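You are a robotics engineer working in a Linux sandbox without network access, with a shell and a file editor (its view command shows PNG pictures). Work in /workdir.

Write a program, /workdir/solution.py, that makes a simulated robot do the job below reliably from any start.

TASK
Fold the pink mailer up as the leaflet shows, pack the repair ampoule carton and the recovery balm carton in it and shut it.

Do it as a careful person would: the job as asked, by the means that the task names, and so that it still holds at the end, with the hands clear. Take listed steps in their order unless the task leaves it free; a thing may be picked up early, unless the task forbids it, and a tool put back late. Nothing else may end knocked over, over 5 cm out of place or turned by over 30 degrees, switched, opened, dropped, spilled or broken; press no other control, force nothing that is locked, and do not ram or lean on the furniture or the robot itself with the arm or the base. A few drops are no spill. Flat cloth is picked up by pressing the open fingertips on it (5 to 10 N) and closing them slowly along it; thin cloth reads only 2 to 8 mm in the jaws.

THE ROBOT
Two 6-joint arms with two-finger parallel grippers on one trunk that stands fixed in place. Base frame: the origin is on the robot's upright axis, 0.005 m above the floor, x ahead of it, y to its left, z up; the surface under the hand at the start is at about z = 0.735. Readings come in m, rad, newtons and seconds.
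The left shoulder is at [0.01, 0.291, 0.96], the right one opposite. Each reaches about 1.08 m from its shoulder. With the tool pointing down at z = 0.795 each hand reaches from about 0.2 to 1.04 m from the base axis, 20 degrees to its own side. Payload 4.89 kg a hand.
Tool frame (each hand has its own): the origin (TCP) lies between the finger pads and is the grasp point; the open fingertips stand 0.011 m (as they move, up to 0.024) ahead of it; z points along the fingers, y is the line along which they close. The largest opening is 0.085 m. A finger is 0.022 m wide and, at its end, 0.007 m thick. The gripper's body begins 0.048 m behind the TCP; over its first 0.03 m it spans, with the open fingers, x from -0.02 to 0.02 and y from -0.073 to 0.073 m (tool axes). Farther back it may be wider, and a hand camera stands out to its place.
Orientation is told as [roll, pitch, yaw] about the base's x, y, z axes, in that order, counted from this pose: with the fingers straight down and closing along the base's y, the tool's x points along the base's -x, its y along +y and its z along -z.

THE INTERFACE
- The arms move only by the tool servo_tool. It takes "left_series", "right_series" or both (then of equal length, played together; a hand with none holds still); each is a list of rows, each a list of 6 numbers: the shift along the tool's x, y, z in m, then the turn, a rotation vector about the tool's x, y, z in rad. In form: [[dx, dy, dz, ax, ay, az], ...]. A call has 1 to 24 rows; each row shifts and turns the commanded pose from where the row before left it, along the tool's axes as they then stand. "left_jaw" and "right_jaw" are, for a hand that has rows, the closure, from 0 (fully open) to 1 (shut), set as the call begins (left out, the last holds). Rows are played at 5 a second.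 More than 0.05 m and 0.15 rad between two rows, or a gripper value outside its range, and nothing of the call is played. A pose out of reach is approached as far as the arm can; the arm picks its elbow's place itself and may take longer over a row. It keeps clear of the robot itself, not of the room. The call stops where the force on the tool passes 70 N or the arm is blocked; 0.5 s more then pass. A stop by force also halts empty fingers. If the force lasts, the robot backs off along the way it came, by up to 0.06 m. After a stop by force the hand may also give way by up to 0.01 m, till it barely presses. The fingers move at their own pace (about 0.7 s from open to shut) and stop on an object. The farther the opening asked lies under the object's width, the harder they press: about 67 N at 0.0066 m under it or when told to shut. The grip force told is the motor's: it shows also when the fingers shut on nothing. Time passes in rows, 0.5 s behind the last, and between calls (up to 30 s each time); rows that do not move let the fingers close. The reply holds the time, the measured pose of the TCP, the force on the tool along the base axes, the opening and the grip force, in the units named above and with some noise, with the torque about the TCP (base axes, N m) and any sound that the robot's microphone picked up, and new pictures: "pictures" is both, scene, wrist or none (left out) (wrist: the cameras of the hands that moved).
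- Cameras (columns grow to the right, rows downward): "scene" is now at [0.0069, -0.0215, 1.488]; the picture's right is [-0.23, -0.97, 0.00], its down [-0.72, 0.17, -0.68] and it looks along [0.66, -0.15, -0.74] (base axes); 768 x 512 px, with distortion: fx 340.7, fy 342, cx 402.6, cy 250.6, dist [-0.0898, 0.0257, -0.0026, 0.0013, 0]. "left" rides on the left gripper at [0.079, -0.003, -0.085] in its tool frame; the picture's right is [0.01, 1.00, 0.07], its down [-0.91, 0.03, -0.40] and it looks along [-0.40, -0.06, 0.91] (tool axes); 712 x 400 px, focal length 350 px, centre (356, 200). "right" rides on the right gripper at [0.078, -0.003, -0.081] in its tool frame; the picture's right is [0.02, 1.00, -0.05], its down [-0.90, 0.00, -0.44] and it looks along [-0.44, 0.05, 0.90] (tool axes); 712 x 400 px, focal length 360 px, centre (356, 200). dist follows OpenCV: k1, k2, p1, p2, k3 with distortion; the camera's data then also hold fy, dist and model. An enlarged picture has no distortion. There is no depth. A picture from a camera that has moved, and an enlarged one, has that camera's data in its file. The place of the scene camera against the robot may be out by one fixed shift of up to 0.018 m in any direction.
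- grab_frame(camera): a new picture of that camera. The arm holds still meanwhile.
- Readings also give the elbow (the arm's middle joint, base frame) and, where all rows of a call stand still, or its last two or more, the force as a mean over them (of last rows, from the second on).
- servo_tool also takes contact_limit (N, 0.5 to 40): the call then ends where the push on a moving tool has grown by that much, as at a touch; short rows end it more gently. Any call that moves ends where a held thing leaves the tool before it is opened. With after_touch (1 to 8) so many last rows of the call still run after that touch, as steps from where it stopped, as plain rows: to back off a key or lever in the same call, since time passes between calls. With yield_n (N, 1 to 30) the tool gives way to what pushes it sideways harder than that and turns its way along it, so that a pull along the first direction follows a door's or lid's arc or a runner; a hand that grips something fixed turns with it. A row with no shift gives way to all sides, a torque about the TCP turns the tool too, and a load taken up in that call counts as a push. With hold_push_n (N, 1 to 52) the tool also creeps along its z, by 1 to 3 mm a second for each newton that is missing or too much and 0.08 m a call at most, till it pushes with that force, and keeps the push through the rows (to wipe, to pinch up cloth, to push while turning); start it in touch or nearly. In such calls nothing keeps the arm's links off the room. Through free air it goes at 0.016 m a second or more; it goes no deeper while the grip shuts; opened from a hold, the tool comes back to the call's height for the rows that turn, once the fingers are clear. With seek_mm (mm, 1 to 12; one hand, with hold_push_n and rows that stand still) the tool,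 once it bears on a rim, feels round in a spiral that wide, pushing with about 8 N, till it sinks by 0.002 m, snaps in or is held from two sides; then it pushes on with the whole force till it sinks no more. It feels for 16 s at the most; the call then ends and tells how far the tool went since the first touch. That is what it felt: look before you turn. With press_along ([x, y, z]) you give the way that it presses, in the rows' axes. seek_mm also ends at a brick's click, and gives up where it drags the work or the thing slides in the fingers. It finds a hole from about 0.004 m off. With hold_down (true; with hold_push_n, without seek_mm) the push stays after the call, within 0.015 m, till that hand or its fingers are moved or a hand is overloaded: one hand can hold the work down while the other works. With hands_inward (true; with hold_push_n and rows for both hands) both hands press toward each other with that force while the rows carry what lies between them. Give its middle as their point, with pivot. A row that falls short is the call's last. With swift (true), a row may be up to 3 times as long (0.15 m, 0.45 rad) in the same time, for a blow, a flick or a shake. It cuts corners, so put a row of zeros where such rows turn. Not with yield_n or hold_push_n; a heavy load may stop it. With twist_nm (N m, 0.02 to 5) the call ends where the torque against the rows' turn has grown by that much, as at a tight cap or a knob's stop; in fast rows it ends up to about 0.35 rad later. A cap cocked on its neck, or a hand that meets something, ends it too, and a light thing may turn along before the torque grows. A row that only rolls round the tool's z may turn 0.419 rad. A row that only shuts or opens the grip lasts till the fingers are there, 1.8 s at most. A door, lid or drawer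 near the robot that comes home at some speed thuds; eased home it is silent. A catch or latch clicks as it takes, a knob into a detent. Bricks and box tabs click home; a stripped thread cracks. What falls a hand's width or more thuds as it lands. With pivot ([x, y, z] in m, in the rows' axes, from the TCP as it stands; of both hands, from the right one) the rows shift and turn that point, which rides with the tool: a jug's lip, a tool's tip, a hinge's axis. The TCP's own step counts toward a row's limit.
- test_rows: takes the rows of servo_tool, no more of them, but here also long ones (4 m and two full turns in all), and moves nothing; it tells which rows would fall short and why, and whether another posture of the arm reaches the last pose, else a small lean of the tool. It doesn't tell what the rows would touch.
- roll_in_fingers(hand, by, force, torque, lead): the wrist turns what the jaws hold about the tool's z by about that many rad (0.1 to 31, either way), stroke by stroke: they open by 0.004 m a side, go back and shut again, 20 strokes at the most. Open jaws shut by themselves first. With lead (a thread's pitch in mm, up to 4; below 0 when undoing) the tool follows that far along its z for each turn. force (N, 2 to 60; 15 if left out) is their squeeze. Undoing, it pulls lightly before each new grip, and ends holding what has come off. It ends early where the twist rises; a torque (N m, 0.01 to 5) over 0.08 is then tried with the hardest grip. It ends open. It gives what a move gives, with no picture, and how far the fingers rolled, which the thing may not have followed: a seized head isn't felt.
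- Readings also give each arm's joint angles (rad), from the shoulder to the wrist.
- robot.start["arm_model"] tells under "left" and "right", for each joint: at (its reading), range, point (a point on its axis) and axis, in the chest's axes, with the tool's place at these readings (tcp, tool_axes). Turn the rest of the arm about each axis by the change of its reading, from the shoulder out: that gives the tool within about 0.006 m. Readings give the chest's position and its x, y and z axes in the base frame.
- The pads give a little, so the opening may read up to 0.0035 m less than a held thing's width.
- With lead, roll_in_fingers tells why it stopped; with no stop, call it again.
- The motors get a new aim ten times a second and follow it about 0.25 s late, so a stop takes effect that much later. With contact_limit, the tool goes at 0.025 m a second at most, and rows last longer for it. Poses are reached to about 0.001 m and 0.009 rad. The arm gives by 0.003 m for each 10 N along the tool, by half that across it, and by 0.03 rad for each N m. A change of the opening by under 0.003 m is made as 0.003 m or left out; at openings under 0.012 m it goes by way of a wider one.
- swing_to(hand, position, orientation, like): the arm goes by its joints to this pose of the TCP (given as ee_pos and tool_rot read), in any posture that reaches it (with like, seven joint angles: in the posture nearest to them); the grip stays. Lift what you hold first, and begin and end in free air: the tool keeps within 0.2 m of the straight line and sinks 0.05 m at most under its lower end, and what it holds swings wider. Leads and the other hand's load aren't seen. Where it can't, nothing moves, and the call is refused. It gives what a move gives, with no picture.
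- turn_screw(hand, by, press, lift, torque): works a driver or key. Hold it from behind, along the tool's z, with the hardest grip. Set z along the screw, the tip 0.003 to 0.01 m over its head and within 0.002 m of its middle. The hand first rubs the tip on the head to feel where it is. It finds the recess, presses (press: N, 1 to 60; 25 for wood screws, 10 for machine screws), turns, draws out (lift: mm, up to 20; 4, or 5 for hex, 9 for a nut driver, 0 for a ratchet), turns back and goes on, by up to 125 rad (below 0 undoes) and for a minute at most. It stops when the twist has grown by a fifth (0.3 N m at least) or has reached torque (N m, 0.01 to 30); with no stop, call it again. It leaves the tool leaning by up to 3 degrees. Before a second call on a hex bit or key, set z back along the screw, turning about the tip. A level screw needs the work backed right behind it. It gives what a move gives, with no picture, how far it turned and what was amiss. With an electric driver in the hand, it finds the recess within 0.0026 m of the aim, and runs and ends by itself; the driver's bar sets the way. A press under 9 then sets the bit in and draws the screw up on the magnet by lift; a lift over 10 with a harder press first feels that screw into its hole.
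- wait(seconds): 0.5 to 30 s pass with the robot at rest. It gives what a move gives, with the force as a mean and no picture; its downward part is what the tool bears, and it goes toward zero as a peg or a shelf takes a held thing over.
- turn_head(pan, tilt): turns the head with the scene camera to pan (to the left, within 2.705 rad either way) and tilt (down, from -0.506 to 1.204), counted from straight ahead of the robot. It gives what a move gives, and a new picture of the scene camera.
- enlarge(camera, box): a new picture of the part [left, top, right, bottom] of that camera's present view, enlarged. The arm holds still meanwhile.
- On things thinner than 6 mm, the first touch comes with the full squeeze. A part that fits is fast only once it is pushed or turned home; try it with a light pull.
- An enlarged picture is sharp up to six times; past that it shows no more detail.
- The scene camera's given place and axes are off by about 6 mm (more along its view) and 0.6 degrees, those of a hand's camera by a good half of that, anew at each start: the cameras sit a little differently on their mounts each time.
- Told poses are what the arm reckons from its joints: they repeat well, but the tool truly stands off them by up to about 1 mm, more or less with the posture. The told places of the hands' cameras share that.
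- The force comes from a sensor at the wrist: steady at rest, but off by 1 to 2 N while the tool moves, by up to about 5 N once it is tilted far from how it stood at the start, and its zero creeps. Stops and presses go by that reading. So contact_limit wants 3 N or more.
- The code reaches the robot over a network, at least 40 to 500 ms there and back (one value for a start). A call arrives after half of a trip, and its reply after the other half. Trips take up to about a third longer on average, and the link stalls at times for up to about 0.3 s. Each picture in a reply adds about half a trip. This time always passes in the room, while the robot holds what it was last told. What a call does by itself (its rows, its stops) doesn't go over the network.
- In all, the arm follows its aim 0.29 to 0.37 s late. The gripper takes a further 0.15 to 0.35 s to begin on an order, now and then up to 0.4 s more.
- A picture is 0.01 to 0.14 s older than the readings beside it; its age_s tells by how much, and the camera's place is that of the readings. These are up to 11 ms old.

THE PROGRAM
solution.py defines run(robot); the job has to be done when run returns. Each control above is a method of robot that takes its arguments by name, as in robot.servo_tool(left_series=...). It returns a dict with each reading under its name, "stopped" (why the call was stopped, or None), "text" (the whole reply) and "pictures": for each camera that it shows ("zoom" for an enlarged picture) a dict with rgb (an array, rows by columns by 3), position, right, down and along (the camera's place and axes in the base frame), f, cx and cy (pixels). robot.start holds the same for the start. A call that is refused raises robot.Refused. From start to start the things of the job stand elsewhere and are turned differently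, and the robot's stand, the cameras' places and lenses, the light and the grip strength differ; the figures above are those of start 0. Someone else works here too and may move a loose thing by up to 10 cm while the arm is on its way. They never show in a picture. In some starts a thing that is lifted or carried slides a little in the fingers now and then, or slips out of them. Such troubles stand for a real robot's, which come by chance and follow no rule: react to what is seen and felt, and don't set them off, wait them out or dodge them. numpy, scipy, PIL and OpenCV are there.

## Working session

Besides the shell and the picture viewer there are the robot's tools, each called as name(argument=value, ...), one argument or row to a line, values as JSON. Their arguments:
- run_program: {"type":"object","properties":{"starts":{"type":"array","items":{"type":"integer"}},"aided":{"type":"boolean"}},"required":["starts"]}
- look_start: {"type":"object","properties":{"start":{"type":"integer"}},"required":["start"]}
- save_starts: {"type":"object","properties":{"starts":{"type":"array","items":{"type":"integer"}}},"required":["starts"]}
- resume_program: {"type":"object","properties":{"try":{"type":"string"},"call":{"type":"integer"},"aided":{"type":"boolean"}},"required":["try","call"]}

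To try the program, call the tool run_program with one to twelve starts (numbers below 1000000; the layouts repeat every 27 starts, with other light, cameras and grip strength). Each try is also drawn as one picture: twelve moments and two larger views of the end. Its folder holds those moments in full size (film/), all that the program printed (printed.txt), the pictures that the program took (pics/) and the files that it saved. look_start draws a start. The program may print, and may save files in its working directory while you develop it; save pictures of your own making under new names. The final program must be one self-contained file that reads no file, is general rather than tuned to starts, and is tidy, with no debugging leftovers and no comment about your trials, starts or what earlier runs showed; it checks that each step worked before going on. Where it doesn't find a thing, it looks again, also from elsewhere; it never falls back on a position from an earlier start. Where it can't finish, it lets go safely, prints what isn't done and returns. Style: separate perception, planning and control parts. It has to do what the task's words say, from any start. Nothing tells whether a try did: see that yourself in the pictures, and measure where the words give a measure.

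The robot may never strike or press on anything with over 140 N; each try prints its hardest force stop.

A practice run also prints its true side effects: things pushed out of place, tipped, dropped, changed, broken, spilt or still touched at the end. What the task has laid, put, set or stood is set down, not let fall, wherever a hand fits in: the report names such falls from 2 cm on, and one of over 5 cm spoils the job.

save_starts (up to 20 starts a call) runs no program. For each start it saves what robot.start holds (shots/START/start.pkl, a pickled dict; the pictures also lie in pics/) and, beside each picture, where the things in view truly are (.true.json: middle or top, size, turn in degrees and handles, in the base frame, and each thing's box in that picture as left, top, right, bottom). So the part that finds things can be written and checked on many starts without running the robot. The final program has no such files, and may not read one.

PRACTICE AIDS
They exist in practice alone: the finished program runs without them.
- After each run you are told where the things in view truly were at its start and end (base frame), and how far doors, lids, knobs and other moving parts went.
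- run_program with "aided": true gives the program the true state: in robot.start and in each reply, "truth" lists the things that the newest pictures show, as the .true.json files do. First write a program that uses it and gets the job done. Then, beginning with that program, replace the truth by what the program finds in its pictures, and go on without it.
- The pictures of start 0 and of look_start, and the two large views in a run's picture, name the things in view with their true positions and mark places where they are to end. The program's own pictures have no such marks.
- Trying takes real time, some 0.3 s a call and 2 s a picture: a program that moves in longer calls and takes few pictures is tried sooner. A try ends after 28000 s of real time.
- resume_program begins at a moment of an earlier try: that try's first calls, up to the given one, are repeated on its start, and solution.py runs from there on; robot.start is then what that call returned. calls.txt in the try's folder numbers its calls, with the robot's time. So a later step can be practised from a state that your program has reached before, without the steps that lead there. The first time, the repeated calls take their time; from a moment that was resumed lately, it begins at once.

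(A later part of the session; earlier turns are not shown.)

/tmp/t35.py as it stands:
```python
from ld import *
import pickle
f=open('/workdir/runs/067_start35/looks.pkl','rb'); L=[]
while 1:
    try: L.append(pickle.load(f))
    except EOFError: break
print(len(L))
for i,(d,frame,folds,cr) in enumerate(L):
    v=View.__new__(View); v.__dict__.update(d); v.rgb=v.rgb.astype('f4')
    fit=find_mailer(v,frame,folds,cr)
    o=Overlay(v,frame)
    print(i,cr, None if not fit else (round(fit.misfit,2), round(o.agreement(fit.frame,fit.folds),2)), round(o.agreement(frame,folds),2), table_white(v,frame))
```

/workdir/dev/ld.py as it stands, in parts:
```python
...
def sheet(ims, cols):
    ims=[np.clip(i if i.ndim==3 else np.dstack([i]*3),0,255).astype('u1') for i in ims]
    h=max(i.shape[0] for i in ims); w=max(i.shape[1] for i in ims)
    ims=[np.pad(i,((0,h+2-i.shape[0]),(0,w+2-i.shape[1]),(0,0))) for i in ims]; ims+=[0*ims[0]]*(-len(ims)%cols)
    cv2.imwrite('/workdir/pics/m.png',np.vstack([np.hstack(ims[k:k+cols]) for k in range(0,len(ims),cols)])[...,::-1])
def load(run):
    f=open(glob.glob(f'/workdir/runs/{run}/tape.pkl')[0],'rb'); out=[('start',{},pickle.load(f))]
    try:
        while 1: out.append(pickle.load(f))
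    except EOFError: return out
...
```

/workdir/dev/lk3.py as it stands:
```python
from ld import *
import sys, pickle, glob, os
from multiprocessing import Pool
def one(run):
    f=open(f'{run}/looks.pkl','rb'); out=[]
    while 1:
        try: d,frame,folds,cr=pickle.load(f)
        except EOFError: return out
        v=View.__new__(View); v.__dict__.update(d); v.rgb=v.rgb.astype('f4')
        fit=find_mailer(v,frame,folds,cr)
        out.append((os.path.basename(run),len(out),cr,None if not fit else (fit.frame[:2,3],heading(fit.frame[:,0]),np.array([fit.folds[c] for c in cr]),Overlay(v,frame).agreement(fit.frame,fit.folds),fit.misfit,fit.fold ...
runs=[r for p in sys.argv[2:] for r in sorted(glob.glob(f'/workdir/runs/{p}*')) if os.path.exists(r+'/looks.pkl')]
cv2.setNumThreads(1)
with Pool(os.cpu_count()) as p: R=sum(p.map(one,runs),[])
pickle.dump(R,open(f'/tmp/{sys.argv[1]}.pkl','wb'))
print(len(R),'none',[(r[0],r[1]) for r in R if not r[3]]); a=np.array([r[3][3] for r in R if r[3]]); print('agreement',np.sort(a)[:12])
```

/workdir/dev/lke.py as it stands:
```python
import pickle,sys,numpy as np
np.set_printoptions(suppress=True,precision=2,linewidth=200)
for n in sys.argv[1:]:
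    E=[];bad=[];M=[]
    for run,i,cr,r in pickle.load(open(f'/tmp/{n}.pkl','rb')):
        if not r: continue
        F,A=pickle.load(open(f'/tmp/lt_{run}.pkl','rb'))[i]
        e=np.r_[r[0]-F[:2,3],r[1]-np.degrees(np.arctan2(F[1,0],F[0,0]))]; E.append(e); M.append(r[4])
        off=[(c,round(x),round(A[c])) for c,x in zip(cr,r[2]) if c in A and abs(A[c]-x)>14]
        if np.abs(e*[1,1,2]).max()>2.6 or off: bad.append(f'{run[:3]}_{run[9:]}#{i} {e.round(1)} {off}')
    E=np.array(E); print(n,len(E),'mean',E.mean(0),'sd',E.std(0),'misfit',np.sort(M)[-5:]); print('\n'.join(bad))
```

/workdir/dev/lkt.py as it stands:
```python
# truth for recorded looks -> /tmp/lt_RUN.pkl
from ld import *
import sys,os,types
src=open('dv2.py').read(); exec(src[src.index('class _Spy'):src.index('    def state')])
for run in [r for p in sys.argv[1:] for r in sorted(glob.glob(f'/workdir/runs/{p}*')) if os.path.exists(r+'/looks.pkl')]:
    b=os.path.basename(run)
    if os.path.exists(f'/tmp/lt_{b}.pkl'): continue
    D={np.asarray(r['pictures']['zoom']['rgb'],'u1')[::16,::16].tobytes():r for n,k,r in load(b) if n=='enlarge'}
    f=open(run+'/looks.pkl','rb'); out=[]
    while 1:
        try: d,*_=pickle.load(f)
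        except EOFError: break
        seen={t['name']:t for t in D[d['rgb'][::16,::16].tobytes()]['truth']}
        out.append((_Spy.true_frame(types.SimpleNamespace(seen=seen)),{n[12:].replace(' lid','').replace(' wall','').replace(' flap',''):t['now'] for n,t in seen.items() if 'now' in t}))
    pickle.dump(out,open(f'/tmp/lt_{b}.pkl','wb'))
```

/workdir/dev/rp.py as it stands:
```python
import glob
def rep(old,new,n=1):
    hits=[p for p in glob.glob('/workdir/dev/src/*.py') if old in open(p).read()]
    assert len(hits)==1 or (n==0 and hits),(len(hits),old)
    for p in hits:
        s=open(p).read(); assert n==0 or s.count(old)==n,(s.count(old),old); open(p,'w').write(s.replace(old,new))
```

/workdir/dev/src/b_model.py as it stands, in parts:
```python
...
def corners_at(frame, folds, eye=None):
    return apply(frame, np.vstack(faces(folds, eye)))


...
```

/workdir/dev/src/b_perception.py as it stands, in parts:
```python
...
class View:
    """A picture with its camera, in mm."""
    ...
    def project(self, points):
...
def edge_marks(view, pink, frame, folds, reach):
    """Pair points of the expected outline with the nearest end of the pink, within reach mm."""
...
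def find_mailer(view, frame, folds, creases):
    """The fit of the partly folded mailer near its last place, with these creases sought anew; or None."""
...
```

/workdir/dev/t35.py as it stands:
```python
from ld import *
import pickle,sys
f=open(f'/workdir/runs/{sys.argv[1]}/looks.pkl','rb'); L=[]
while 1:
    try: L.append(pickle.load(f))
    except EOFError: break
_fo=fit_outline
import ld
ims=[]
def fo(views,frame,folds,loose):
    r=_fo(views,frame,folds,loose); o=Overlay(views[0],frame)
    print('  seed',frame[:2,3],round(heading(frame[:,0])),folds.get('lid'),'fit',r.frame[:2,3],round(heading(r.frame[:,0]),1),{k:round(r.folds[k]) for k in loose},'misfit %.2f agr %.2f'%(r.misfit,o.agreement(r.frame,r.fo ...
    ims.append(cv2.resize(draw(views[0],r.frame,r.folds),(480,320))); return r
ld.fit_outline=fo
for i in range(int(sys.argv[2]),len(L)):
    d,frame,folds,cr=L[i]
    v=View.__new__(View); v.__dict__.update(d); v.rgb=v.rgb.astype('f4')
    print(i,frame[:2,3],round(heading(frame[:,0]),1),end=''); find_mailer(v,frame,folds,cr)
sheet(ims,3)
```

run_program(
  starts=[15,39,40,41,43,56,58,59],
  aided=true,
)

```text
start 15: the program ran to its end; ended at 655 s after 286 calls; force stops 0; side effects: none; picture: runs/073_start15/film.png
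truly, at the start (base frame, m): pink mailer middle [0.762, 0.089, 0.733], turned -64.0 degrees; repair ampoule carton middle [0.747, 0.401, 0.741], turned -80.0 degrees; pink mailer inside top [0.765, 0.091, 0.734], turned -64.0 degrees; recovery balm carton middle [0.867, -0.236, 0.741], turned -88.0 degrees; pink mailer left inner wall middle [0.677, 0.261, 0.733], turned to 0.0 degrees (shut 90.0, open 0.0); pink mailer left front ear middle [0.637, 0.151, 0.733], turned to -0.0 degrees (shut 90.0, open 0.0); pink mailer left wall top middle [0.692, 0.23, 0.733], turned to 0.0 degrees (shut 90.0, open 0.0); pink mailer right front ear middle [0.736, -0.048, 0.733], turned to -0.0 degrees (shut 90.0, open 0.0); pink mailer left outer wall middle [0.707, 0.199, 0.733], turned to -0.0 degrees (shut 90.0, open 0.0); pink mailer front wall middle [0.685, 0.051, 0.733], turned to 0.0 degrees (shut 90.0, open 0.0); pink mailer right inner wall middle [0.847, -0.083, 0.733], turned to 0.0 degrees (shut 90.0, open 0.0); pink mailer right wall top middle [0.832, -0.052, 0.733], turned to 0.0 degrees (shut 90.0, open 0.0); pink mailer left back ear middle [0.788, 0.226, 0.733], turned to 0.0 degrees (shut 90.0, open 0.0); pink mailer right outer wall middle [0.816, -0.021, 0.733], turned to -0.0 degrees (shut 90.0, open 0.0); pink mailer back wall middle [0.839, 0.127, 0.733], turned to -0.0 degrees (shut 90.0, open 0.0); pink mailer left lid wing middle [0.868, 0.256, 0.733], turned to 0.0 degrees (shut 90.0, open 0.0)
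truly, at the end (base frame, m): pink mailer middle [0.692, 0.019, 0.733], turned -87.0 degrees; pink mailer right wall top middle [0.697, -0.069, 0.796], turned to 93.6 degrees (shut 90.0, open 0.0); pink mailer left wall top middle [0.687, 0.106, 0.795], turned to 93.7 degrees (shut 90.0, open 0.0); pink mailer right front ear middle [0.667, -0.071, 0.763], turned to 89.5 degrees (shut 90.0, open 0.0); pink mailer right outer wall middle [0.698, -0.072, 0.764], turned to 89.6 degrees (shut 90.0, open 0.0); pink mailer left front ear middle [0.657, 0.104, 0.763], turned to 89.5 degrees (shut 90.0, open 0.0); pink mailer left outer wall middle [0.687, 0.109, 0.764], turned to 89.6 degrees (shut 90.0, open 0.0); pink mailer right inner wall middle [0.697, -0.065, 0.764], turned to 85.8 degrees (shut 90.0, open 0.0); pink mailer right lid wing middle [0.698, -0.059, 0.77], turned to 95.1 degrees (shut 90.0, open 0.0); pink mailer left inner wall middle [0.688, 0.102, 0.764], turned to 85.6 degrees (shut 90.0, open 0.0); pink mailer left lid wing middle [0.689, 0.096, 0.77], turned to 95.3 degrees (shut 90.0, open 0.0); pink mailer lid middle [0.693, 0.019, 0.793], turned to 91.4 degrees (shut 90.0, open 0.0); pink mailer front wall middle [0.638, 0.015, 0.764], turned to 89.2 degrees (shut 90.0, open 0.0); pink mailer tuck flap middle [0.641, 0.016, 0.763], turned to 88.2 degrees (shut 90.0, open 0.0); pink mailer back wall middle [0.746, 0.022, 0.764], turned to 91.2 degrees (shut 90.0, open 0.0); blue plug middle [0.954, -0.416, 0.738], turned 94.0 degrees
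truly, parts that move: pink mailer left inner wall turns from 90 (shut) to 0 (open) degrees: 0 at the start, 0 to 101.3 on the way, 85.6 at the end; pink mailer left front ear turns from 90 (shut) to 0 (open) degrees: -0 at the start, -0 to 142.9 on the way, 89.5 at the end; pink mailer left wall top turns from 90 (shut) to 0 (open) degrees: 0 at the start, 0 to 99.4 on the way, 93.7 at the end; pink mailer right front ear turns from 90 (shut) to 0 (open) degrees: -0 at the start, -0 to 147.8 on the way, 89.5 at the end; pink mailer left outer wall turns from 90 (shut) to 0 (open) degrees: -0 at the start, -0.1 to 92.6 on the way, 89.6 at the end; pink mailer front wall turns from 90 (shut) to 0 (open) degrees: 0 at the start, -3.2 to 90.4 on the way, 89.2 at the end; pink mailer right inner wall turns from 90 (shut) to 0 (open) degrees: 0 at the start, 0 to 99.5 on the way, 85.8 at the end; pink mailer right wall top turns from 90 (shut) to 0 (open) degrees: 0 at the start, 0 to 99.4 on the way, 93.6 at the end
The mailer is folded, packed and shut.

start 39: the program ran to its end; ended at 679 s after 287 calls; force stops 0; side effects: none; picture: runs/073_start39/film.png
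truly, at the start (base frame, m): pink mailer middle [0.714, -0.034, 0.737], turned -92.0 degrees; repair ampoule carton middle [0.754, 0.292, 0.745], turned -67.0 degrees; pink mailer inside top [0.718, -0.034, 0.738], turned -92.0 degrees; recovery balm carton middle [0.81, -0.308, 0.744], turned -63.0 degrees; pink mailer right front ear middle [0.627, -0.143, 0.737], turned to -0.0 degrees (shut 90.0, open 0.0); pink mailer right inner wall middle [0.709, -0.226, 0.737], turned to 0.0 degrees (shut 90.0, open 0.0); pink mailer right wall top middle [0.71, -0.191, 0.737], turned to 0.0 degrees (shut 90.0, open 0.0); pink mailer left inner wall middle [0.72, 0.157, 0.737], turned to 0.0 degrees (shut 90.0, open 0.0); pink mailer right outer wall middle [0.711, -0.157, 0.737], turned to -0.0 degrees (shut 90.0, open 0.0); pink mailer left wall top middle [0.719, 0.123, 0.737], turned to 0.0 degrees (shut 90.0, open 0.0); pink mailer left front ear middle [0.634, 0.079, 0.737], turned to -0.0 degrees (shut 90.0, open 0.0); pink mailer left outer wall middle [0.718, 0.088, 0.737], turned to -0.0 degrees (shut 90.0, open 0.0); pink mailer front wall middle [0.629, -0.032, 0.737], turned to 0.0 degrees (shut 90.0, open 0.0); pink mailer left back ear middle [0.802, 0.075, 0.737], turned to 0.0 degrees (shut 90.0, open 0.0); pink mailer right back ear middle [0.795, -0.148, 0.737], turned to 0.0 degrees (shut 90.0, open 0.0); pink mailer left lid wing middle [0.887, 0.064, 0.737], turned to 0.0 degrees (shut 90.0, open 0.0)
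truly, at the end (base frame, m): pink mailer middle [0.675, -0.011, 0.737], turned -79.0 degrees; pink mailer right wall top middle [0.691, -0.097, 0.8], turned to 84.3 degrees (shut 90.0, open 0.0); pink mailer left wall top middle [0.658, 0.075, 0.8], turned to 93.0 degrees (shut 90.0, open 0.0); pink mailer right front ear middle [0.661, -0.103, 0.767], turned to 89.5 degrees (shut 90.0, open 0.0); pink mailer right outer wall middle [0.692, -0.1, 0.769], turned to 89.6 degrees (shut 90.0, open 0.0); pink mailer left front ear middle [0.628, 0.069, 0.767], turned to 89.5 degrees (shut 90.0, open 0.0); pink mailer left outer wall middle [0.657, 0.078, 0.769], turned to 89.6 degrees (shut 90.0, open 0.0); pink mailer right inner wall middle [0.691, -0.093, 0.77], turned to 95.1 degrees (shut 90.0, open 0.0); pink mailer right lid wing middle [0.691, -0.086, 0.774], turned to 95.9 degrees (shut 90.0, open 0.0); pink mailer left inner wall middle [0.658, 0.071, 0.768], turned to 86.4 degrees (shut 90.0, open 0.0); pink mailer left lid wing middle [0.661, 0.065, 0.774], turned to 95.0 degrees (shut 90.0, open 0.0); blue plug middle [0.876, -0.508, 0.741], turned 82.0 degrees; yellow plug middle [0.901, -0.492, 0.741], turned 83.0 degrees; pink mailer lid middle [0.675, -0.011, 0.797], turned to 91.4 degrees (shut 90.0, open 0.0); blue plug middle [0.876, -0.534, 0.741], turned 82.0 degrees; red plug middle [0.926, -0.475, 0.741], turned -74.0 degrees
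truly, parts that move: pink mailer right front ear turns from 90 (shut) to 0 (open) degrees: -0 at the start, -0 to 142.8 on the way, 89.5 at the end; pink mailer right inner wall turns from 90 (shut) to 0 (open) degrees: 0 at the start, 0 to 110.1 on the way, 95.1 at the end; pink mailer right wall top turns from 90 (shut) to 0 (open) degrees: 0 at the start, 0 to 99.5 on the way, 84.3 at the end; pink mailer left inner wall turns from 90 (shut) to 0 (open) degrees: 0 at the start, 0 to 109.1 on the way, 86.4 at the end; pink mailer right outer wall turns from 90 (shut) to 0 (open) degrees: -0 at the start, -0 to 91.8 on the way, 89.6 at the end; pink mailer left wall top turns from 90 (shut) to 0 (open) degrees: 0 at the start, 0 to 99.5 on the way, 93 at the end; pink mailer left front ear turns from 90 (shut) to 0 (open) degrees: -0 at the start, -0 to 143.8 on the way, 89.5 at the end; pink mailer left outer wall turns from 90 (shut) to 0 (open) degrees: -0 at the start, -0.1 to 93.8 on the way, 89.6 at the end
The mailer is folded, packed and shut.

start 40: the program ran to its end; ended at 624 s after 296 calls; force stops 0; side effects: none; picture: runs/073_start40/film.png
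truly, at the start (base frame, m): pink mailer middle [0.763, 0.004, 0.742], turned -58.0 degrees; repair ampoule carton middle [0.773, 0.303, 0.75], turned -59.0 degrees; pink mailer inside top [0.766, 0.006, 0.744], turned -58.0 degrees; recovery balm carton middle [0.871, -0.362, 0.75], turned -54.0 degrees; pink mailer left inner wall middle [0.661, 0.166, 0.742], turned to 0.0 degrees (shut 90.0, open 0.0); pink mailer left wall top middle [0.679, 0.137, 0.742], turned to 0.0 degrees (shut 90.0, open 0.0); pink mailer left outer wall middle [0.697, 0.108, 0.742], turned to -0.0 degrees (shut 90.0, open 0.0); pink mailer right front ear middle [0.751, -0.135, 0.742], turned to -0.0 degrees (shut 90.0, open 0.0); pink mailer left back ear middle [0.775, 0.143, 0.742], turned to 0.0 degrees (shut 90.0, open 0.0); pink mailer left front ear middle [0.632, 0.053, 0.742], turned to -0.0 degrees (shut 90.0, open 0.0); pink mailer right inner wall middle [0.865, -0.158, 0.742], turned to 0.0 degrees (shut 90.0, open 0.0); pink mailer left lid wing middle [0.852, 0.181, 0.742], turned to 0.0 degrees (shut 90.0, open 0.0); pink mailer right wall top middle [0.846, -0.129, 0.742], turned to 0.0 degrees (shut 90.0, open 0.0); pink mailer right outer wall middle [0.828, -0.1, 0.742], turned to -0.0 degrees (shut 90.0, open 0.0); blue plug middle [0.99, -0.483, 0.748], turned 99.0 degrees; pink mailer front wall middle [0.69, -0.042, 0.742], turned to 0.0 degrees (shut 90.0, open 0.0)
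truly, at the end (base frame, m): pink mailer middle [0.691, 0.001, 0.742], turned -80.0 degrees; pink mailer right wall top middle [0.706, -0.085, 0.805], turned to 91.3 degrees (shut 90.0, open 0.0); pink mailer left wall top middle [0.676, 0.088, 0.805], turned to 92.1 degrees (shut 90.0, open 0.0); pink mailer right outer wall middle [0.706, -0.089, 0.774], turned to 89.6 degrees (shut 90.0, open 0.0); pink mailer left front ear middle [0.646, 0.082, 0.773], turned to 89.5 degrees (shut 90.0, open 0.0); pink mailer left outer wall middle [0.676, 0.091, 0.774], turned to 89.6 degrees (shut 90.0, open 0.0); pink mailer right inner wall middle [0.705, -0.081, 0.774], turned to 88.0 degrees (shut 90.0, open 0.0); pink mailer right lid wing middle [0.705, -0.074, 0.78], turned to 98.6 degrees (shut 90.0, open 0.0); pink mailer left inner wall middle [0.677, 0.084, 0.774], turned to 87.3 degrees (shut 90.0, open 0.0); pink mailer left lid wing middle [0.679, 0.078, 0.78], turned to 93.5 degrees (shut 90.0, open 0.0); pink mailer lid middle [0.692, 0.001, 0.803], turned to 91.4 degrees (shut 90.0, open 0.0); pink mailer front wall middle [0.638, -0.008, 0.774], turned to 89.2 degrees (shut 90.0, open 0.0); pink mailer tuck flap middle [0.641, -0.007, 0.773], turned to 88.2 degrees (shut 90.0, open 0.0); pink mailer back wall middle [0.744, 0.01, 0.774], turned to 91.2 degrees (shut 90.0, open 0.0); orange plug middle [1.074, -0.398, 0.748], turned 100.0 degrees
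truly, parts that move: pink mailer left inner wall turns from 90 (shut) to 0 (open) degrees: 0 at the start, 0 to 99.1 on the way, 87.3 at the end; pink mailer left wall top turns from 90 (shut) to 0 (open) degrees: 0 at the start, 0 to 98.6 on the way, 92.1 at the end; pink mailer left outer wall turns from 90 (shut) to 0 (open) degrees: -0 at the start, -0.4 to 92.7 on the way, 89.6 at the end; pink mailer right front ear turns from 90 (shut) to 0 (open) degrees: -0 at the start, -0 to 142.7 on the way, 89.5 at the end; pink mailer left back ear turns from 90 (shut) to 0 (open) degrees: 0 at the start, 0 to 140 on the way, 89.5 at the end; pink mailer left front ear turns from 90 (shut) to 0 (open) degrees: -0 at the start, -0 to 144.9 on the way, 89.5 at the end; pink mailer right inner wall turns from 90 (shut) to 0 (open) degrees: 0 at the start, 0 to 109.8 on the way, 88 at the end; pink mailer left lid wing turns from 90 (shut) to 0 (open) degrees: 0 at the start, 0 to 169.7 on the way, 93.5 at the end
The mailer is folded, packed and shut.

start 41: the program ran to its end; ended at 615 s after 290 calls; force stops 0; side effects: none; picture: runs/073_start41/film.png
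truly, at the start (base frame, m): pink mailer middle [0.804, -0.32, 0.732], turned -86.0 degrees; repair ampoule carton middle [0.906, 0.046, 0.74], turned -111.0 degrees; pink mailer inside top [0.808, -0.32, 0.733], turned -86.0 degrees; recovery balm carton middle [0.77, -0.61, 0.74], turned -77.0 degrees; pink mailer right front ear middle [0.729, -0.437, 0.732], turned to -0.0 degrees (shut 90.0, open 0.0); pink mailer right inner wall middle [0.818, -0.511, 0.732], turned to 0.0 degrees (shut 90.0, open 0.0); pink mailer right wall top middle [0.816, -0.477, 0.732], turned to 0.0 degrees (shut 90.0, open 0.0); pink mailer right outer wall middle [0.813, -0.442, 0.732], turned to -0.0 degrees (shut 90.0, open 0.0); pink mailer front wall middle [0.719, -0.326, 0.732], turned to 0.0 degrees (shut 90.0, open 0.0); pink mailer right back ear middle [0.896, -0.425, 0.732], turned to 0.0 degrees (shut 90.0, open 0.0); blue plug middle [0.805, -0.788, 0.736], turned 70.0 degrees; yellow plug middle [0.833, -0.779, 0.736], turned 71.0 degrees; pink mailer left front ear middle [0.712, -0.215, 0.732], turned to -0.0 degrees (shut 90.0, open 0.0); blue plug middle [0.798, -0.814, 0.736], turned 69.0 degrees; red plug middle [0.861, -0.77, 0.736], turned -91.0 degrees
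truly, at the end (base frame, m): pink mailer middle [0.745, -0.209, 0.732], turned -91.0 degrees; repair ampoule carton middle [0.752, -0.173, 0.743], turned -91.0 degrees; pink mailer inside top [0.749, -0.209, 0.733], turned -91.0 degrees; pink mailer left wall top middle [0.747, -0.121, 0.795], turned to 88.9 degrees (shut 90.0, open 0.0); pink mailer right wall top middle [0.743, -0.296, 0.795], turned to 90.6 degrees (shut 90.0, open 0.0); pink mailer left outer wall middle [0.747, -0.118, 0.763], turned to 89.6 degrees (shut 90.0, open 0.0); pink mailer left front ear middle [0.716, -0.121, 0.762], turned to 89.5 degrees (shut 90.0, open 0.0); pink mailer right front ear middle [0.713, -0.296, 0.762], turned to 89.5 degrees (shut 90.0, open 0.0); pink mailer right outer wall middle [0.743, -0.3, 0.763], turned to 89.6 degrees (shut 90.0, open 0.0); pink mailer left inner wall middle [0.747, -0.125, 0.764], turned to 90.5 degrees (shut 90.0, open 0.0); pink mailer left lid wing middle [0.748, -0.131, 0.769], turned to 94.9 degrees (shut 90.0, open 0.0); pink mailer right inner wall middle [0.743, -0.293, 0.764], turned to 88.7 degrees (shut 90.0, open 0.0); pink mailer right lid wing middle [0.745, -0.285, 0.769], turned to 97.1 degrees (shut 90.0, open 0.0); pink mailer right back ear middle [0.773, -0.297, 0.761], turned to 89.5 degrees (shut 90.0, open 0.0); pink mailer lid middle [0.745, -0.209, 0.792], turned to 91.4 degrees (shut 90.0, open 0.0); pink mailer front wall middle [0.691, -0.208, 0.763], turned to 89.2 degrees (shut 90.0, open 0.0)
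truly, parts that move: pink mailer right front ear turns from 90 (shut) to 0 (open) degrees: -0 at the start, -0 to 142.8 on the way, 89.5 at the end; pink mailer right inner wall turns from 90 (shut) to 0 (open) degrees: 0 at the start, 0 to 108.8 on the way, 88.7 at the end; pink mailer right wall top turns from 90 (shut) to 0 (open) degrees: 0 at the start, 0 to 99.6 on the way, 90.6 at the end; pink mailer right outer wall turns from 90 (shut) to 0 (open) degrees: -0 at the start, -0.1 to 92.4 on the way, 89.6 at the end; pink mailer front wall turns from 90 (shut) to 0 (open) degrees: 0 at the start, -3 to 90.2 on the way, 89.2 at the end; pink mailer right back ear turns from 90 (shut) to 0 (open) degrees: 0 at the start, 0 to 139.4 on the way, 89.5 at the end; pink mailer left front ear turns from 90 (shut) to 0 (open) degrees: -0 at the start, -0 to 145.7 on the way, 89.5 at the end; pink mailer left outer wall turns from 90 (shut) to 0 (open) degrees: -0 at the start, -0 to 93.1 on the way, 89.6 at the end
The mailer is folded, packed and shut.

start 43: the program ran to its end; ended at 642 s after 308 calls; force stops 0; side effects: none; picture: runs/073_start43/film.png
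truly, at the start (base frame, m): pink mailer middle [0.731, 0.002, 0.746], turned -103.0 degrees; repair ampoule carton middle [0.776, 0.283, 0.753], turned -87.0 degrees; pink mailer inside top [0.735, 0.001, 0.747], turned -103.0 degrees; recovery balm carton middle [0.819, -0.337, 0.754], turned -98.0 degrees; pink mailer right inner wall middle [0.689, -0.185, 0.746], turned to 0.0 degrees (shut 90.0, open 0.0); pink mailer right wall top middle [0.696, -0.151, 0.746], turned to 0.0 degrees (shut 90.0, open 0.0); pink mailer right outer wall middle [0.704, -0.117, 0.746], turned to -0.0 degrees (shut 90.0, open 0.0); pink mailer right back ear middle [0.789, -0.125, 0.746], turned to 0.0 degrees (shut 90.0, open 0.0); pink mailer right front ear middle [0.625, -0.088, 0.746], turned to -0.0 degrees (shut 90.0, open 0.0); pink mailer right lid wing middle [0.874, -0.136, 0.746], turned to 0.0 degrees (shut 90.0, open 0.0); pink mailer left front ear middle [0.674, 0.129, 0.746], turned to -0.0 degrees (shut 90.0, open 0.0); pink mailer left inner wall middle [0.774, 0.189, 0.746], turned to 0.0 degrees (shut 90.0, open 0.0); pink mailer left wall top middle [0.766, 0.156, 0.746], turned to 0.0 degrees (shut 90.0, open 0.0); pink mailer back wall middle [0.815, -0.017, 0.746], turned to -0.0 degrees (shut 90.0, open 0.0); pink mailer left outer wall middle [0.759, 0.122, 0.746], turned to -0.0 degrees (shut 90.0, open 0.0); pink mailer front wall middle [0.648, 0.021, 0.746], turned to 0.0 degrees (shut 90.0, open 0.0)
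truly, at the end (base frame, m): pink mailer middle [0.702, -0.019, 0.746], turned -85.0 degrees; pink mailer right wall top middle [0.709, -0.107, 0.809], turned to 86.0 degrees (shut 90.0, open 0.0); pink mailer left wall top middle [0.694, 0.068, 0.809], turned to 93.6 degrees (shut 90.0, open 0.0); pink mailer left front ear middle [0.664, 0.065, 0.776], turned to 89.5 degrees (shut 90.0, open 0.0); pink mailer right front ear middle [0.679, -0.109, 0.776], turned to 89.5 degrees (shut 90.0, open 0.0); pink mailer right outer wall middle [0.71, -0.11, 0.778], turned to 89.6 degrees (shut 90.0, open 0.0); pink mailer left outer wall middle [0.694, 0.071, 0.778], turned to 89.6 degrees (shut 90.0, open 0.0); pink mailer right inner wall middle [0.709, -0.103, 0.778], turned to 93.4 degrees (shut 90.0, open 0.0); pink mailer left inner wall middle [0.695, 0.064, 0.777], turned to 85.8 degrees (shut 90.0, open 0.0); pink mailer right lid wing middle [0.71, -0.097, 0.783], turned to 94.5 degrees (shut 90.0, open 0.0); pink mailer left lid wing middle [0.696, 0.058, 0.783], turned to 94.3 degrees (shut 90.0, open 0.0); pink mailer lid middle [0.702, -0.019, 0.806], turned to 91.4 degrees (shut 90.0, open 0.0); pink mailer front wall middle [0.648, -0.024, 0.777], turned to 89.2 degrees (shut 90.0, open 0.0); pink mailer tuck flap middle [0.651, -0.024, 0.776], turned to 88.2 degrees (shut 90.0, open 0.0); pink mailer back wall middle [0.755, -0.015, 0.777], turned to 91.1 degrees (shut 90.0, open 0.0); blue plug middle [0.921, -0.525, 0.751], turned 89.0 degrees
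truly, parts that move: pink mailer right inner wall turns from 90 (shut) to 0 (open) degrees: 0 at the start, 0 to 108.8 on the way, 93.4 at the end; pink mailer right wall top turns from 90 (shut) to 0 (open) degrees: 0 at the start, 0 to 99.5 on the way, 86 at the end; pink mailer right outer wall turns from 90 (shut) to 0 (open) degrees: -0 at the start, -0 to 93 on the way, 89.6 at the end; pink mailer right back ear turns from 90 (shut) to 0 (open) degrees: 0 at the start, 0 to 139.9 on the way, 89.5 at the end; pink mailer right front ear turns from 90 (shut) to 0 (open) degrees: -0 at the start, -0 to 143.6 on the way, 89.5 at the end; pink mailer right lid wing turns from 90 (shut) to 0 (open) degrees: 0 at the start, -3.3 to 168.9 on the way, 94.5 at the end; pink mailer left front ear turns from 90 (shut) to 0 (open) degrees: -0 at the start, -0 to 143.8 on the way, 89.5 at the end; pink mailer left inner wall turns from 90 (shut) to 0 (open) degrees: 0 at the start, 0 to 108.8 on the way, 85.8 at the end
Trouble trying to pack the recovery balm carton: a move stopped in row 8 (right hand): the held thing left the tool; the commanded pose is now the measured one
at call 213
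The mailer is folded, packed and shut.

start 56: the program ran to its end; ended at 634 s after 283 calls; force stops 0; side effects: none; picture: runs/073_start56/film.png
truly, at the start (base frame, m): pink mailer middle [0.715, -0.109, 0.75], turned -99.0 degrees; repair ampoule carton middle [0.79, 0.272, 0.758], turned -100.0 degrees; pink mailer inside top [0.719, -0.11, 0.752], turned -99.0 degrees; recovery balm carton middle [0.767, -0.42, 0.758], turned -106.0 degrees; pink mailer left inner wall middle [0.745, 0.08, 0.75], turned to 0.0 degrees (shut 90.0, open 0.0); pink mailer left wall top middle [0.739, 0.047, 0.75], turned to 0.0 degrees (shut 90.0, open 0.0); pink mailer left front ear middle [0.649, 0.014, 0.75], turned to -0.0 degrees (shut 90.0, open 0.0); pink mailer left outer wall middle [0.734, 0.012, 0.75], turned to -0.0 degrees (shut 90.0, open 0.0); pink mailer right inner wall middle [0.685, -0.298, 0.75], turned to 0.0 degrees (shut 90.0, open 0.0); blue plug middle [0.796, -0.555, 0.756], turned -77.0 degrees; blue plug middle [0.793, -0.58, 0.756], turned 82.0 degrees; yellow plug middle [0.822, -0.541, 0.756], turned 82.0 degrees; pink mailer right wall top middle [0.69, -0.264, 0.75], turned to 0.0 degrees (shut 90.0, open 0.0); red plug middle [0.849, -0.527, 0.756], turned -86.0 degrees; yellow plug middle [0.817, -0.599, 0.756], turned -75.0 degrees; pink mailer left back ear middle [0.815, -0.012, 0.75], turned to 0.0 degrees (shut 90.0, open 0.0)
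truly, at the end (base frame, m): pink mailer middle [0.644, -0.016, 0.75], turned -91.0 degrees; pink mailer left wall top middle [0.646, 0.071, 0.813], turned to 93.0 degrees (shut 90.0, open 0.0); pink mailer right wall top middle [0.642, -0.104, 0.814], turned to 85.9 degrees (shut 90.0, open 0.0); pink mailer left front ear middle [0.616, 0.072, 0.781], turned to 89.5 degrees (shut 90.0, open 0.0); pink mailer right front ear middle [0.612, -0.103, 0.781], turned to 89.5 degrees (shut 90.0, open 0.0); pink mailer left outer wall middle [0.646, 0.075, 0.782], turned to 89.6 degrees (shut 90.0, open 0.0); pink mailer right outer wall middle [0.642, -0.107, 0.782], turned to 89.6 degrees (shut 90.0, open 0.0); pink mailer left inner wall middle [0.646, 0.068, 0.782], turned to 86.3 degrees (shut 90.0, open 0.0); pink mailer right inner wall middle [0.642, -0.1, 0.783], turned to 93.8 degrees (shut 90.0, open 0.0); pink mailer left lid wing middle [0.647, 0.06, 0.788], turned to 97.0 degrees (shut 90.0, open 0.0); pink mailer right lid wing middle [0.644, -0.093, 0.788], turned to 96.9 degrees (shut 90.0, open 0.0); pink mailer lid middle [0.645, -0.016, 0.811], turned to 91.4 degrees (shut 90.0, open 0.0); pink mailer front wall middle [0.59, -0.015, 0.782], turned to 89.3 degrees (shut 90.0, open 0.0); pink mailer tuck flap middle [0.593, -0.015, 0.781], turned to 88.1 degrees (shut 90.0, open 0.0); pink mailer back wall middle [0.698, -0.018, 0.782], turned to 91.1 degrees (shut 90.0, open 0.0); blue plug middle [0.796, -0.555, 0.756], turned -77.0 degrees
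truly, parts that move: pink mailer left inner wall turns from 90 (shut) to 0 (open) degrees: 0 at the start, 0 to 108.5 on the way, 86.3 at the end; pink mailer left wall top turns from 90 (shut) to 0 (open) degrees: 0 at the start, 0 to 99.5 on the way, 93 at the end; pink mailer left front ear turns from 90 (shut) to 0 (open) degrees: -0 at the start, -0 to 146.5 on the way, 89.5 at the end; pink mailer left outer wall turns from 90 (shut) to 0 (open) degrees: -0 at the start, -0 to 94.2 on the way, 89.6 at the end; pink mailer right inner wall turns from 90 (shut) to 0 (open) degrees: 0 at the start, 0 to 109.7 on the way, 93.8 at the end; pink mailer right wall top turns from 90 (shut) to 0 (open) degrees: 0 at the start, 0 to 99.5 on the way, 85.9 at the end; pink mailer left back ear turns from 90 (shut) to 0 (open) degrees: 0 at the start, 0 to 142.9 on the way, 89.5 at the end; pink mailer right outer wall turns from 90 (shut) to 0 (open) degrees: -0 at the start, -0.2 to 92.5 on the way, 89.6 at the end
The mailer is folded, packed and shut.

start 58: the program ran to its end; ended at 642 s after 309 calls; force stops 0; side effects: none; picture: runs/073_start58/film.png
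truly, at the start (base frame, m): pink mailer middle [0.746, 0.05, 0.739], turned -59.0 degrees; repair ampoule carton middle [0.75, 0.353, 0.747], turned -88.0 degrees; pink mailer inside top [0.75, 0.052, 0.741], turned -59.0 degrees; recovery balm carton middle [0.768, -0.346, 0.747], turned -55.0 degrees; pink mailer left inner wall middle [0.648, 0.215, 0.739], turned to 0.0 degrees (shut 90.0, open 0.0); pink mailer left wall top middle [0.666, 0.185, 0.739], turned to 0.0 degrees (shut 90.0, open 0.0); pink mailer right front ear middle [0.731, -0.089, 0.739], turned to -0.0 degrees (shut 90.0, open 0.0); pink mailer left outer wall middle [0.684, 0.155, 0.739], turned to -0.0 degrees (shut 90.0, open 0.0); pink mailer front wall middle [0.673, 0.006, 0.739], turned to 0.0 degrees (shut 90.0, open 0.0); pink mailer left front ear middle [0.617, 0.103, 0.739], turned to -0.0 degrees (shut 90.0, open 0.0); pink mailer left back ear middle [0.762, 0.189, 0.739], turned to 0.0 degrees (shut 90.0, open 0.0); pink mailer right outer wall middle [0.809, -0.055, 0.739], turned to -0.0 degrees (shut 90.0, open 0.0); pink mailer right wall top middle [0.827, -0.085, 0.739], turned to 0.0 degrees (shut 90.0, open 0.0); pink mailer right inner wall middle [0.845, -0.115, 0.739], turned to 0.0 degrees (shut 90.0, open 0.0); pink mailer left lid wing middle [0.84, 0.225, 0.739], turned to 0.0 degrees (shut 90.0, open 0.0)
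truly, at the end (base frame, m): pink mailer middle [0.698, -0.003, 0.739], turned -88.0 degrees; pink mailer left wall top middle [0.695, 0.085, 0.802], turned to 93.6 degrees (shut 90.0, open 0.0); pink mailer right wall top middle [0.701, -0.09, 0.803], turned to 88.1 degrees (shut 90.0, open 0.0); pink mailer right front ear middle [0.671, -0.091, 0.77], turned to 89.5 degrees (shut 90.0, open 0.0); pink mailer left outer wall middle [0.695, 0.088, 0.771], turned to 89.6 degrees (shut 90.0, open 0.0); pink mailer right outer wall middle [0.701, -0.094, 0.771], turned to 89.6 degrees (shut 90.0, open 0.0); pink mailer left inner wall middle [0.695, 0.081, 0.771], turned to 85.8 degrees (shut 90.0, open 0.0); pink mailer right inner wall middle [0.701, -0.086, 0.772], turned to 91.2 degrees (shut 90.0, open 0.0); pink mailer left lid wing middle [0.697, 0.075, 0.777], turned to 94.5 degrees (shut 90.0, open 0.0); pink mailer right lid wing middle [0.702, -0.08, 0.777], turned to 94.3 degrees (shut 90.0, open 0.0); pink mailer lid middle [0.699, -0.003, 0.8], turned to 91.4 degrees (shut 90.0, open 0.0); pink mailer front wall middle [0.644, -0.005, 0.771], turned to 89.3 degrees (shut 90.0, open 0.0); pink mailer tuck flap middle [0.647, -0.004, 0.77], turned to 88.1 degrees (shut 90.0, open 0.0); pink mailer back wall middle [0.751, -0.001, 0.771], turned to 91.1 degrees (shut 90.0, open 0.0); red plug middle [0.93, -0.454, 0.745], turned -79.0 degrees; green plug middle [0.955, -0.437, 0.745], turned -86.0 degrees
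truly, parts that move: pink mailer left inner wall turns from 90 (shut) to 0 (open) degrees: 0 at the start, 0 to 109.2 on the way, 85.8 at the end; pink mailer left wall top turns from 90 (shut) to 0 (open) degrees: 0 at the start, 0 to 99.4 on the way, 93.6 at the end; pink mailer right front ear turns from 90 (shut) to 0 (open) degrees: -0 at the start, -0 to 141.3 on the way, 89.5 at the end; pink mailer left outer wall turns from 90 (shut) to 0 (open) degrees: -0 at the start, -0.1 to 93.9 on the way, 89.6 at the end; pink mailer front wall turns from 90 (shut) to 0 (open) degrees: 0 at the start, -3 to 90.2 on the way, 89.3 at the end; pink mailer left front ear turns from 90 (shut) to 0 (open) degrees: -0 at the start, -0 to 146.1 on the way, 89.5 at the end; pink mailer left back ear turns from 90 (shut) to 0 (open) degrees: 0 at the start, 0 to 143.8 on the way, 89.5 at the end; pink mailer right outer wall turns from 90 (shut) to 0 (open) degrees: -0 at the start, -0 to 92.6 on the way, 89.6 at the end
Trouble trying to shut the lid: the mailer is not to be seen as expected
at call 293
Trouble trying to shut the lid: the mailer is not to be seen as expected
at call 297
Trouble trying to shut the lid: the mailer is not to be seen as expected
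at call 301
Trouble trying to shut the lid: the mailer is not to be seen as expected
at call 305
Trouble trying to shut the lid: the mailer is not to be seen as expected
at call 309

start 59: the program ran to its end; ended at 627 s after 280 calls; force stops 0; side effects: none; picture: runs/073_start59/film.png
truly, at the start (base frame, m): pink mailer middle [0.737, -0.131, 0.745], turned -77.0 degrees; repair ampoule carton middle [0.821, 0.168, 0.753], turned -122.0 degrees; pink mailer inside top [0.741, -0.13, 0.747], turned -77.0 degrees; recovery balm carton middle [0.684, -0.45, 0.753], turned -130.0 degrees; pink mailer left inner wall middle [0.696, 0.056, 0.745], turned to 0.0 degrees (shut 90.0, open 0.0); pink mailer left wall top middle [0.703, 0.023, 0.745], turned to 0.0 degrees (shut 90.0, open 0.0); pink mailer left outer wall middle [0.711, -0.011, 0.745], turned to -0.0 degrees (shut 90.0, open 0.0); pink mailer left front ear middle [0.631, -0.041, 0.745], turned to -0.0 degrees (shut 90.0, open 0.0); pink mailer left back ear middle [0.795, -0.004, 0.745], turned to 0.0 degrees (shut 90.0, open 0.0); pink mailer right front ear middle [0.68, -0.258, 0.745], turned to -0.0 degrees (shut 90.0, open 0.0); pink mailer front wall middle [0.654, -0.15, 0.745], turned to 0.0 degrees (shut 90.0, open 0.0); pink mailer left lid wing middle [0.881, 0.006, 0.745], turned to 0.0 degrees (shut 90.0, open 0.0); pink mailer right outer wall middle [0.764, -0.251, 0.745], turned to -0.0 degrees (shut 90.0, open 0.0); pink mailer right wall top middle [0.772, -0.285, 0.745], turned to 0.0 degrees (shut 90.0, open 0.0); pink mailer right inner wall middle [0.779, -0.318, 0.745], turned to 0.0 degrees (shut 90.0, open 0.0); pink mailer back wall middle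 [0.821, -0.112, 0.745], turned to -0.0 degrees (shut 90.0, open 0.0)
truly, at the end (base frame, m): pink mailer middle [0.703, -0.109, 0.745], turned -88.0 degrees; pink mailer right wall top middle [0.706, -0.196, 0.809], turned to 85.4 degrees (shut 90.0, open 0.0); pink mailer left wall top middle [0.7, -0.021, 0.808], turned to 91.0 degrees (shut 90.0, open 0.0); pink mailer right front ear middle [0.675, -0.197, 0.776], turned to 89.5 degrees (shut 90.0, open 0.0); pink mailer left front ear middle [0.669, -0.022, 0.776], turned to 89.5 degrees (shut 90.0, open 0.0); pink mailer right outer wall middle [0.706, -0.2, 0.777], turned to 89.6 degrees (shut 90.0, open 0.0); pink mailer left outer wall middle [0.7, -0.018, 0.777], turned to 89.6 degrees (shut 90.0, open 0.0); pink mailer right inner wall middle [0.706, -0.192, 0.778], turned to 94.0 degrees (shut 90.0, open 0.0); pink mailer left inner wall middle [0.7, -0.025, 0.777], turned to 88.4 degrees (shut 90.0, open 0.0); pink mailer right lid wing middle [0.707, -0.186, 0.783], turned to 95.8 degrees (shut 90.0, open 0.0); pink mailer left lid wing middle [0.702, -0.031, 0.783], turned to 95.3 degrees (shut 90.0, open 0.0); blue plug middle [0.776, -0.643, 0.75], turned 70.0 degrees; yellow plug middle [0.804, -0.633, 0.75], turned 71.0 degrees; red plug middle [0.832, -0.623, 0.75], turned -88.0 degrees; blue plug middle [0.77, -0.669, 0.75], turned 69.0 degrees; green plug middle [0.86, -0.613, 0.75], turned -98.0 degrees
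truly, parts that move: pink mailer left inner wall turns from 90 (shut) to 0 (open) degrees: 0 at the start, 0 to 109.7 on the way, 88.4 at the end; pink mailer left wall top turns from 90 (shut) to 0 (open) degrees: 0 at the start, 0 to 99.3 on the way, 91 at the end; pink mailer left outer wall turns from 90 (shut) to 0 (open) degrees: -0 at the start, -0 to 94.2 on the way, 89.6 at the end; pink mailer left front ear turns from 90 (shut) to 0 (open) degrees: -0 at the start, -0 to 145.2 on the way, 89.5 at the end; pink mailer left back ear turns from 90 (shut) to 0 (open) degrees: 0 at the start, 0 to 141.6 on the way, 89.5 at the end; pink mailer right front ear turns from 90 (shut) to 0 (open) degrees: -0 at the start, -0 to 141.5 on the way, 89.5 at the end; pink mailer front wall turns from 90 (shut) to 0 (open) degrees: 0 at the start, -3.2 to 91 on the way, 89.3 at the end; pink mailer left lid wing turns from 90 (shut) to 0 (open) degrees: 0 at the start, 0 to 169.8 on the way, 95.3 at the end
The mailer is folded, packed and shut.
```

```bash
cd /workdir/dev; python3 t35.py 073_start58 23 | cut -c1-200
```

```text
23 [697.23  -3.26] -87.5  seed [697.23  -3.26] -85 70 fit [697.38  -0.08] -84.2 {'left wing': 94, 'lid': 70, 'right wing': 93, 'tuck': 109} misfit 1.65 agr 0.93
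24 [697.23  -3.26] -87.5  seed [697.23  -3.26] -85 70 fit [698.58   0.05] -84.4 {'left wing': 94, 'lid': 70, 'right wing': 93, 'tuck': 109} misfit 1.61 agr 0.93
25 [697.23  -3.26] -87.5  seed [697.23  -3.26] -85 70 fit [697.58  -0.06] -84.2 {'left wing': 94, 'lid': 70, 'right wing': 93, 'tuck': 109} misfit 1.62 agr 0.93
```

View /workdir/pics/m.png

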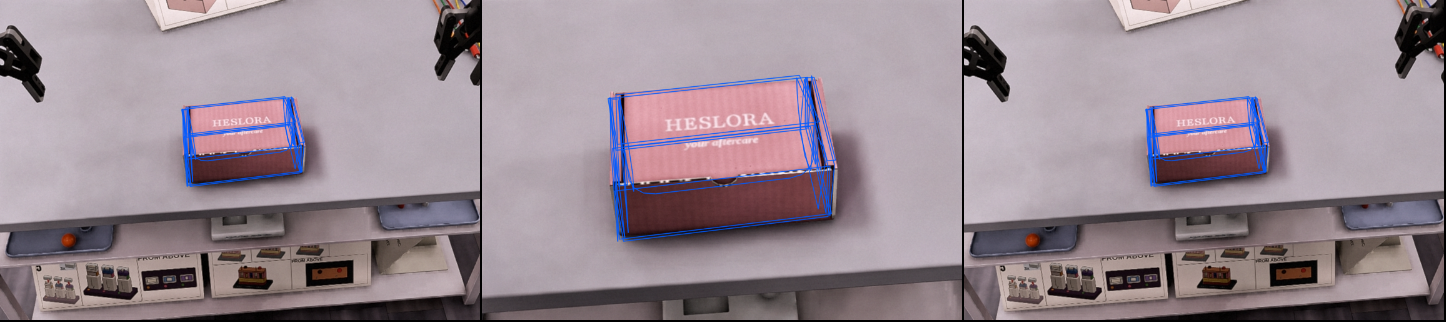

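```bash
cd /workdir/dev; sed -i "s/if not r: continue/if not r or run=='064_start29': continue/; s/; print('\\\\n'.join(bad))/; print(len(bad), ' | '.join(b for b in bad if 'ear' not in b))/" lke.py; python3 lkt.py 073; OMP_NUM_THREADS=1 python3 lk3.py a 064 067 068 072 073 | head -1 | sed 's/_start/_/g; s/[ ,]//g' | cut -c1-400
python3 - <<'E'
from rp import rep
rep('''    drops = -ndimage.gaussian_filter1d(profiles, 4, order=1)[:, 10:-10] * 10
''','''    without_seams = np.maximum.accumulate(profiles[:, ::-1], axis=1)[:, ::-1]
    drops = -ndimage.gaussian_filter1d(without_seams, 4, order=1)[:, 10:-10] * 10
''')
E
OMP_NUM_THREADS=1 python3 lk3.py b 064 067 068 072 073 | head -1 | sed 's/_start/_/g; s/[ ,]//g' | cut -c1-400; python3 lke.py a b
```

```text
528none[('067_35'14)('067_35'15)('067_35'16)('067_35'17)('067_35'18)('067_35'19)('067_35'20)('067_35'21)('072_35'18)('073_41'16)('073_58'16)('073_58'17)('073_58'18)('073_58'19)('073_58'20)('073_58'21)('073_58'22)('073_58'23)('073_58'24)('073_58'25)]
528none[('064_27'16)('067_35'14)('067_35'15)('067_35'16)('067_35'17)('067_35'18)('067_35'19)('067_35'20)('067_35'21)('072_35'16)('072_35'18)('073_41'16)('073_58'16)('073_58'17)('073_58'18)('073_58'20)('073_58'21)('073_58'22)('073_58'23)('073_58'24)('073_58'25)]
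a 499 mean [ 0.24 -0.13  0.05] sd [0.81 0.81 0.41] misfit [1.34 1.38 1.42 1.43 1.48]
22 064_27#2 [-4.4 -0.2  0.2] [] | 064_27#16 [-0.5 -1.2  1.4] [] | 064_28#16 [-0.2  0.9  1.7] [] | 067_33#2 [-2.6 -0.2  0.1] [] | 067_34#14 [-3.1 -0.5  0.6] [] | 068_38#16 [-1.3 -0.6 -1.7] [] | 068_55#8 [-1.   3.1 -0.5] [] | 068_55#16 [-1.   1.7  1.5] [] | 068_57#16 [-0.8 -0.2  1.8] [] | 073_39#8 [-0.  -2.5  1.8] [] | 073_58#6 [ 2.9 -1.8  0.6] [] | 073_59#16 [-0.6 -0.7  1.4] []
b 498 mean [ 0.28 -0.06  0.03] sd [0.82 0.87 0.44] misfit [1.33 1.41 1.44 1.46 1.48]
23 064_27#2 [-4.3 -0.2  0.2] [] | 067_34#14 [-3.  -0.5  0.6] [] | 068_38#16 [-1.3 -0.6 -1.7] [] | 068_55#8 [-1.3  3.3 -0.6] [] | 068_55#11 [-0.2  2.9 -1.3] [] | 068_55#12 [-0.4  2.7 -0.3] [] | 068_55#16 [-0.1  2.9  0. ] [] | 068_57#16 [-0.9 -0.2  1.8] [] | 073_39#8 [-0.2 -2.5  1.8] [] | 073_40#8 [-0.3  2.6 -1.4] [] | 073_41#8 [-0.1  3.  -0.8] [] | 073_58#6 [ 2.9 -1.8  0.6] [] | 073_58#19 [-0.2  3.   3.7] []
```

```bash
cd /workdir/dev; python3 - <<'E'
from rp import rep
rep('''    without_seams = np.maximum.accumulate(profiles[:, ::-1], axis=1)[:, ::-1]
    drops = -ndimage.gaussian_filter1d(without_seams, 4, order=1)[:, 10:-10] * 10
''','''    drops = -ndimage.gaussian_filter1d(profiles, 4, order=1)[:, 10:-10] * 10
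''')
E
cat > t58.py <<'E'
from ld import *
import ld,sys
f=open(f'/workdir/runs/{sys.argv[1]}/looks.pkl','rb')
for i in range(int(sys.argv[2])+1): d,frame,folds,cr=pickle.load(f)
v=View.__new__(View); v.__dict__.update(d); v.rgb=v.rgb.astype('f4')
ims=[]
def em(view,pink,F,fo,reach):
    r=edge_marks(view,pink,F,fo,reach); im=np.dstack([np.clip(pink,0,1.5)*150]*3).astype('u1').copy()
    for p,q in zip(view.project(r[0]@corners_at(F,fo)),r[1]): cv2.circle(im,tuple(int(x) for x in p),1,(0,120,255),-1); cv2.circle(im,tuple(int(x) for x in q),1,(255,0,0),-1)
    ims.append(im[100:420,160:610]); return r
def ls(*a,**k):
    r=least_squares(*a,**k); print(r.nfev,r.status,round(r.cost),r.x); return r
ld.edge_marks=em; ld.least_squares=ls
find_mailer(v,frame,folds,cr); sheet(ims,3)
E
python3 t58.py 073_start58 24
```

```text
13 2 841 [-0.07  0.04  0.04  0.   -0.03  0.    0.  ]
6 2 410 [-0.07  0.03  0.05  0.    0.07  0.    0.  ]
9 2 130 [-0.06  0.03  0.05  0.   -0.    0.    0.  ]
```

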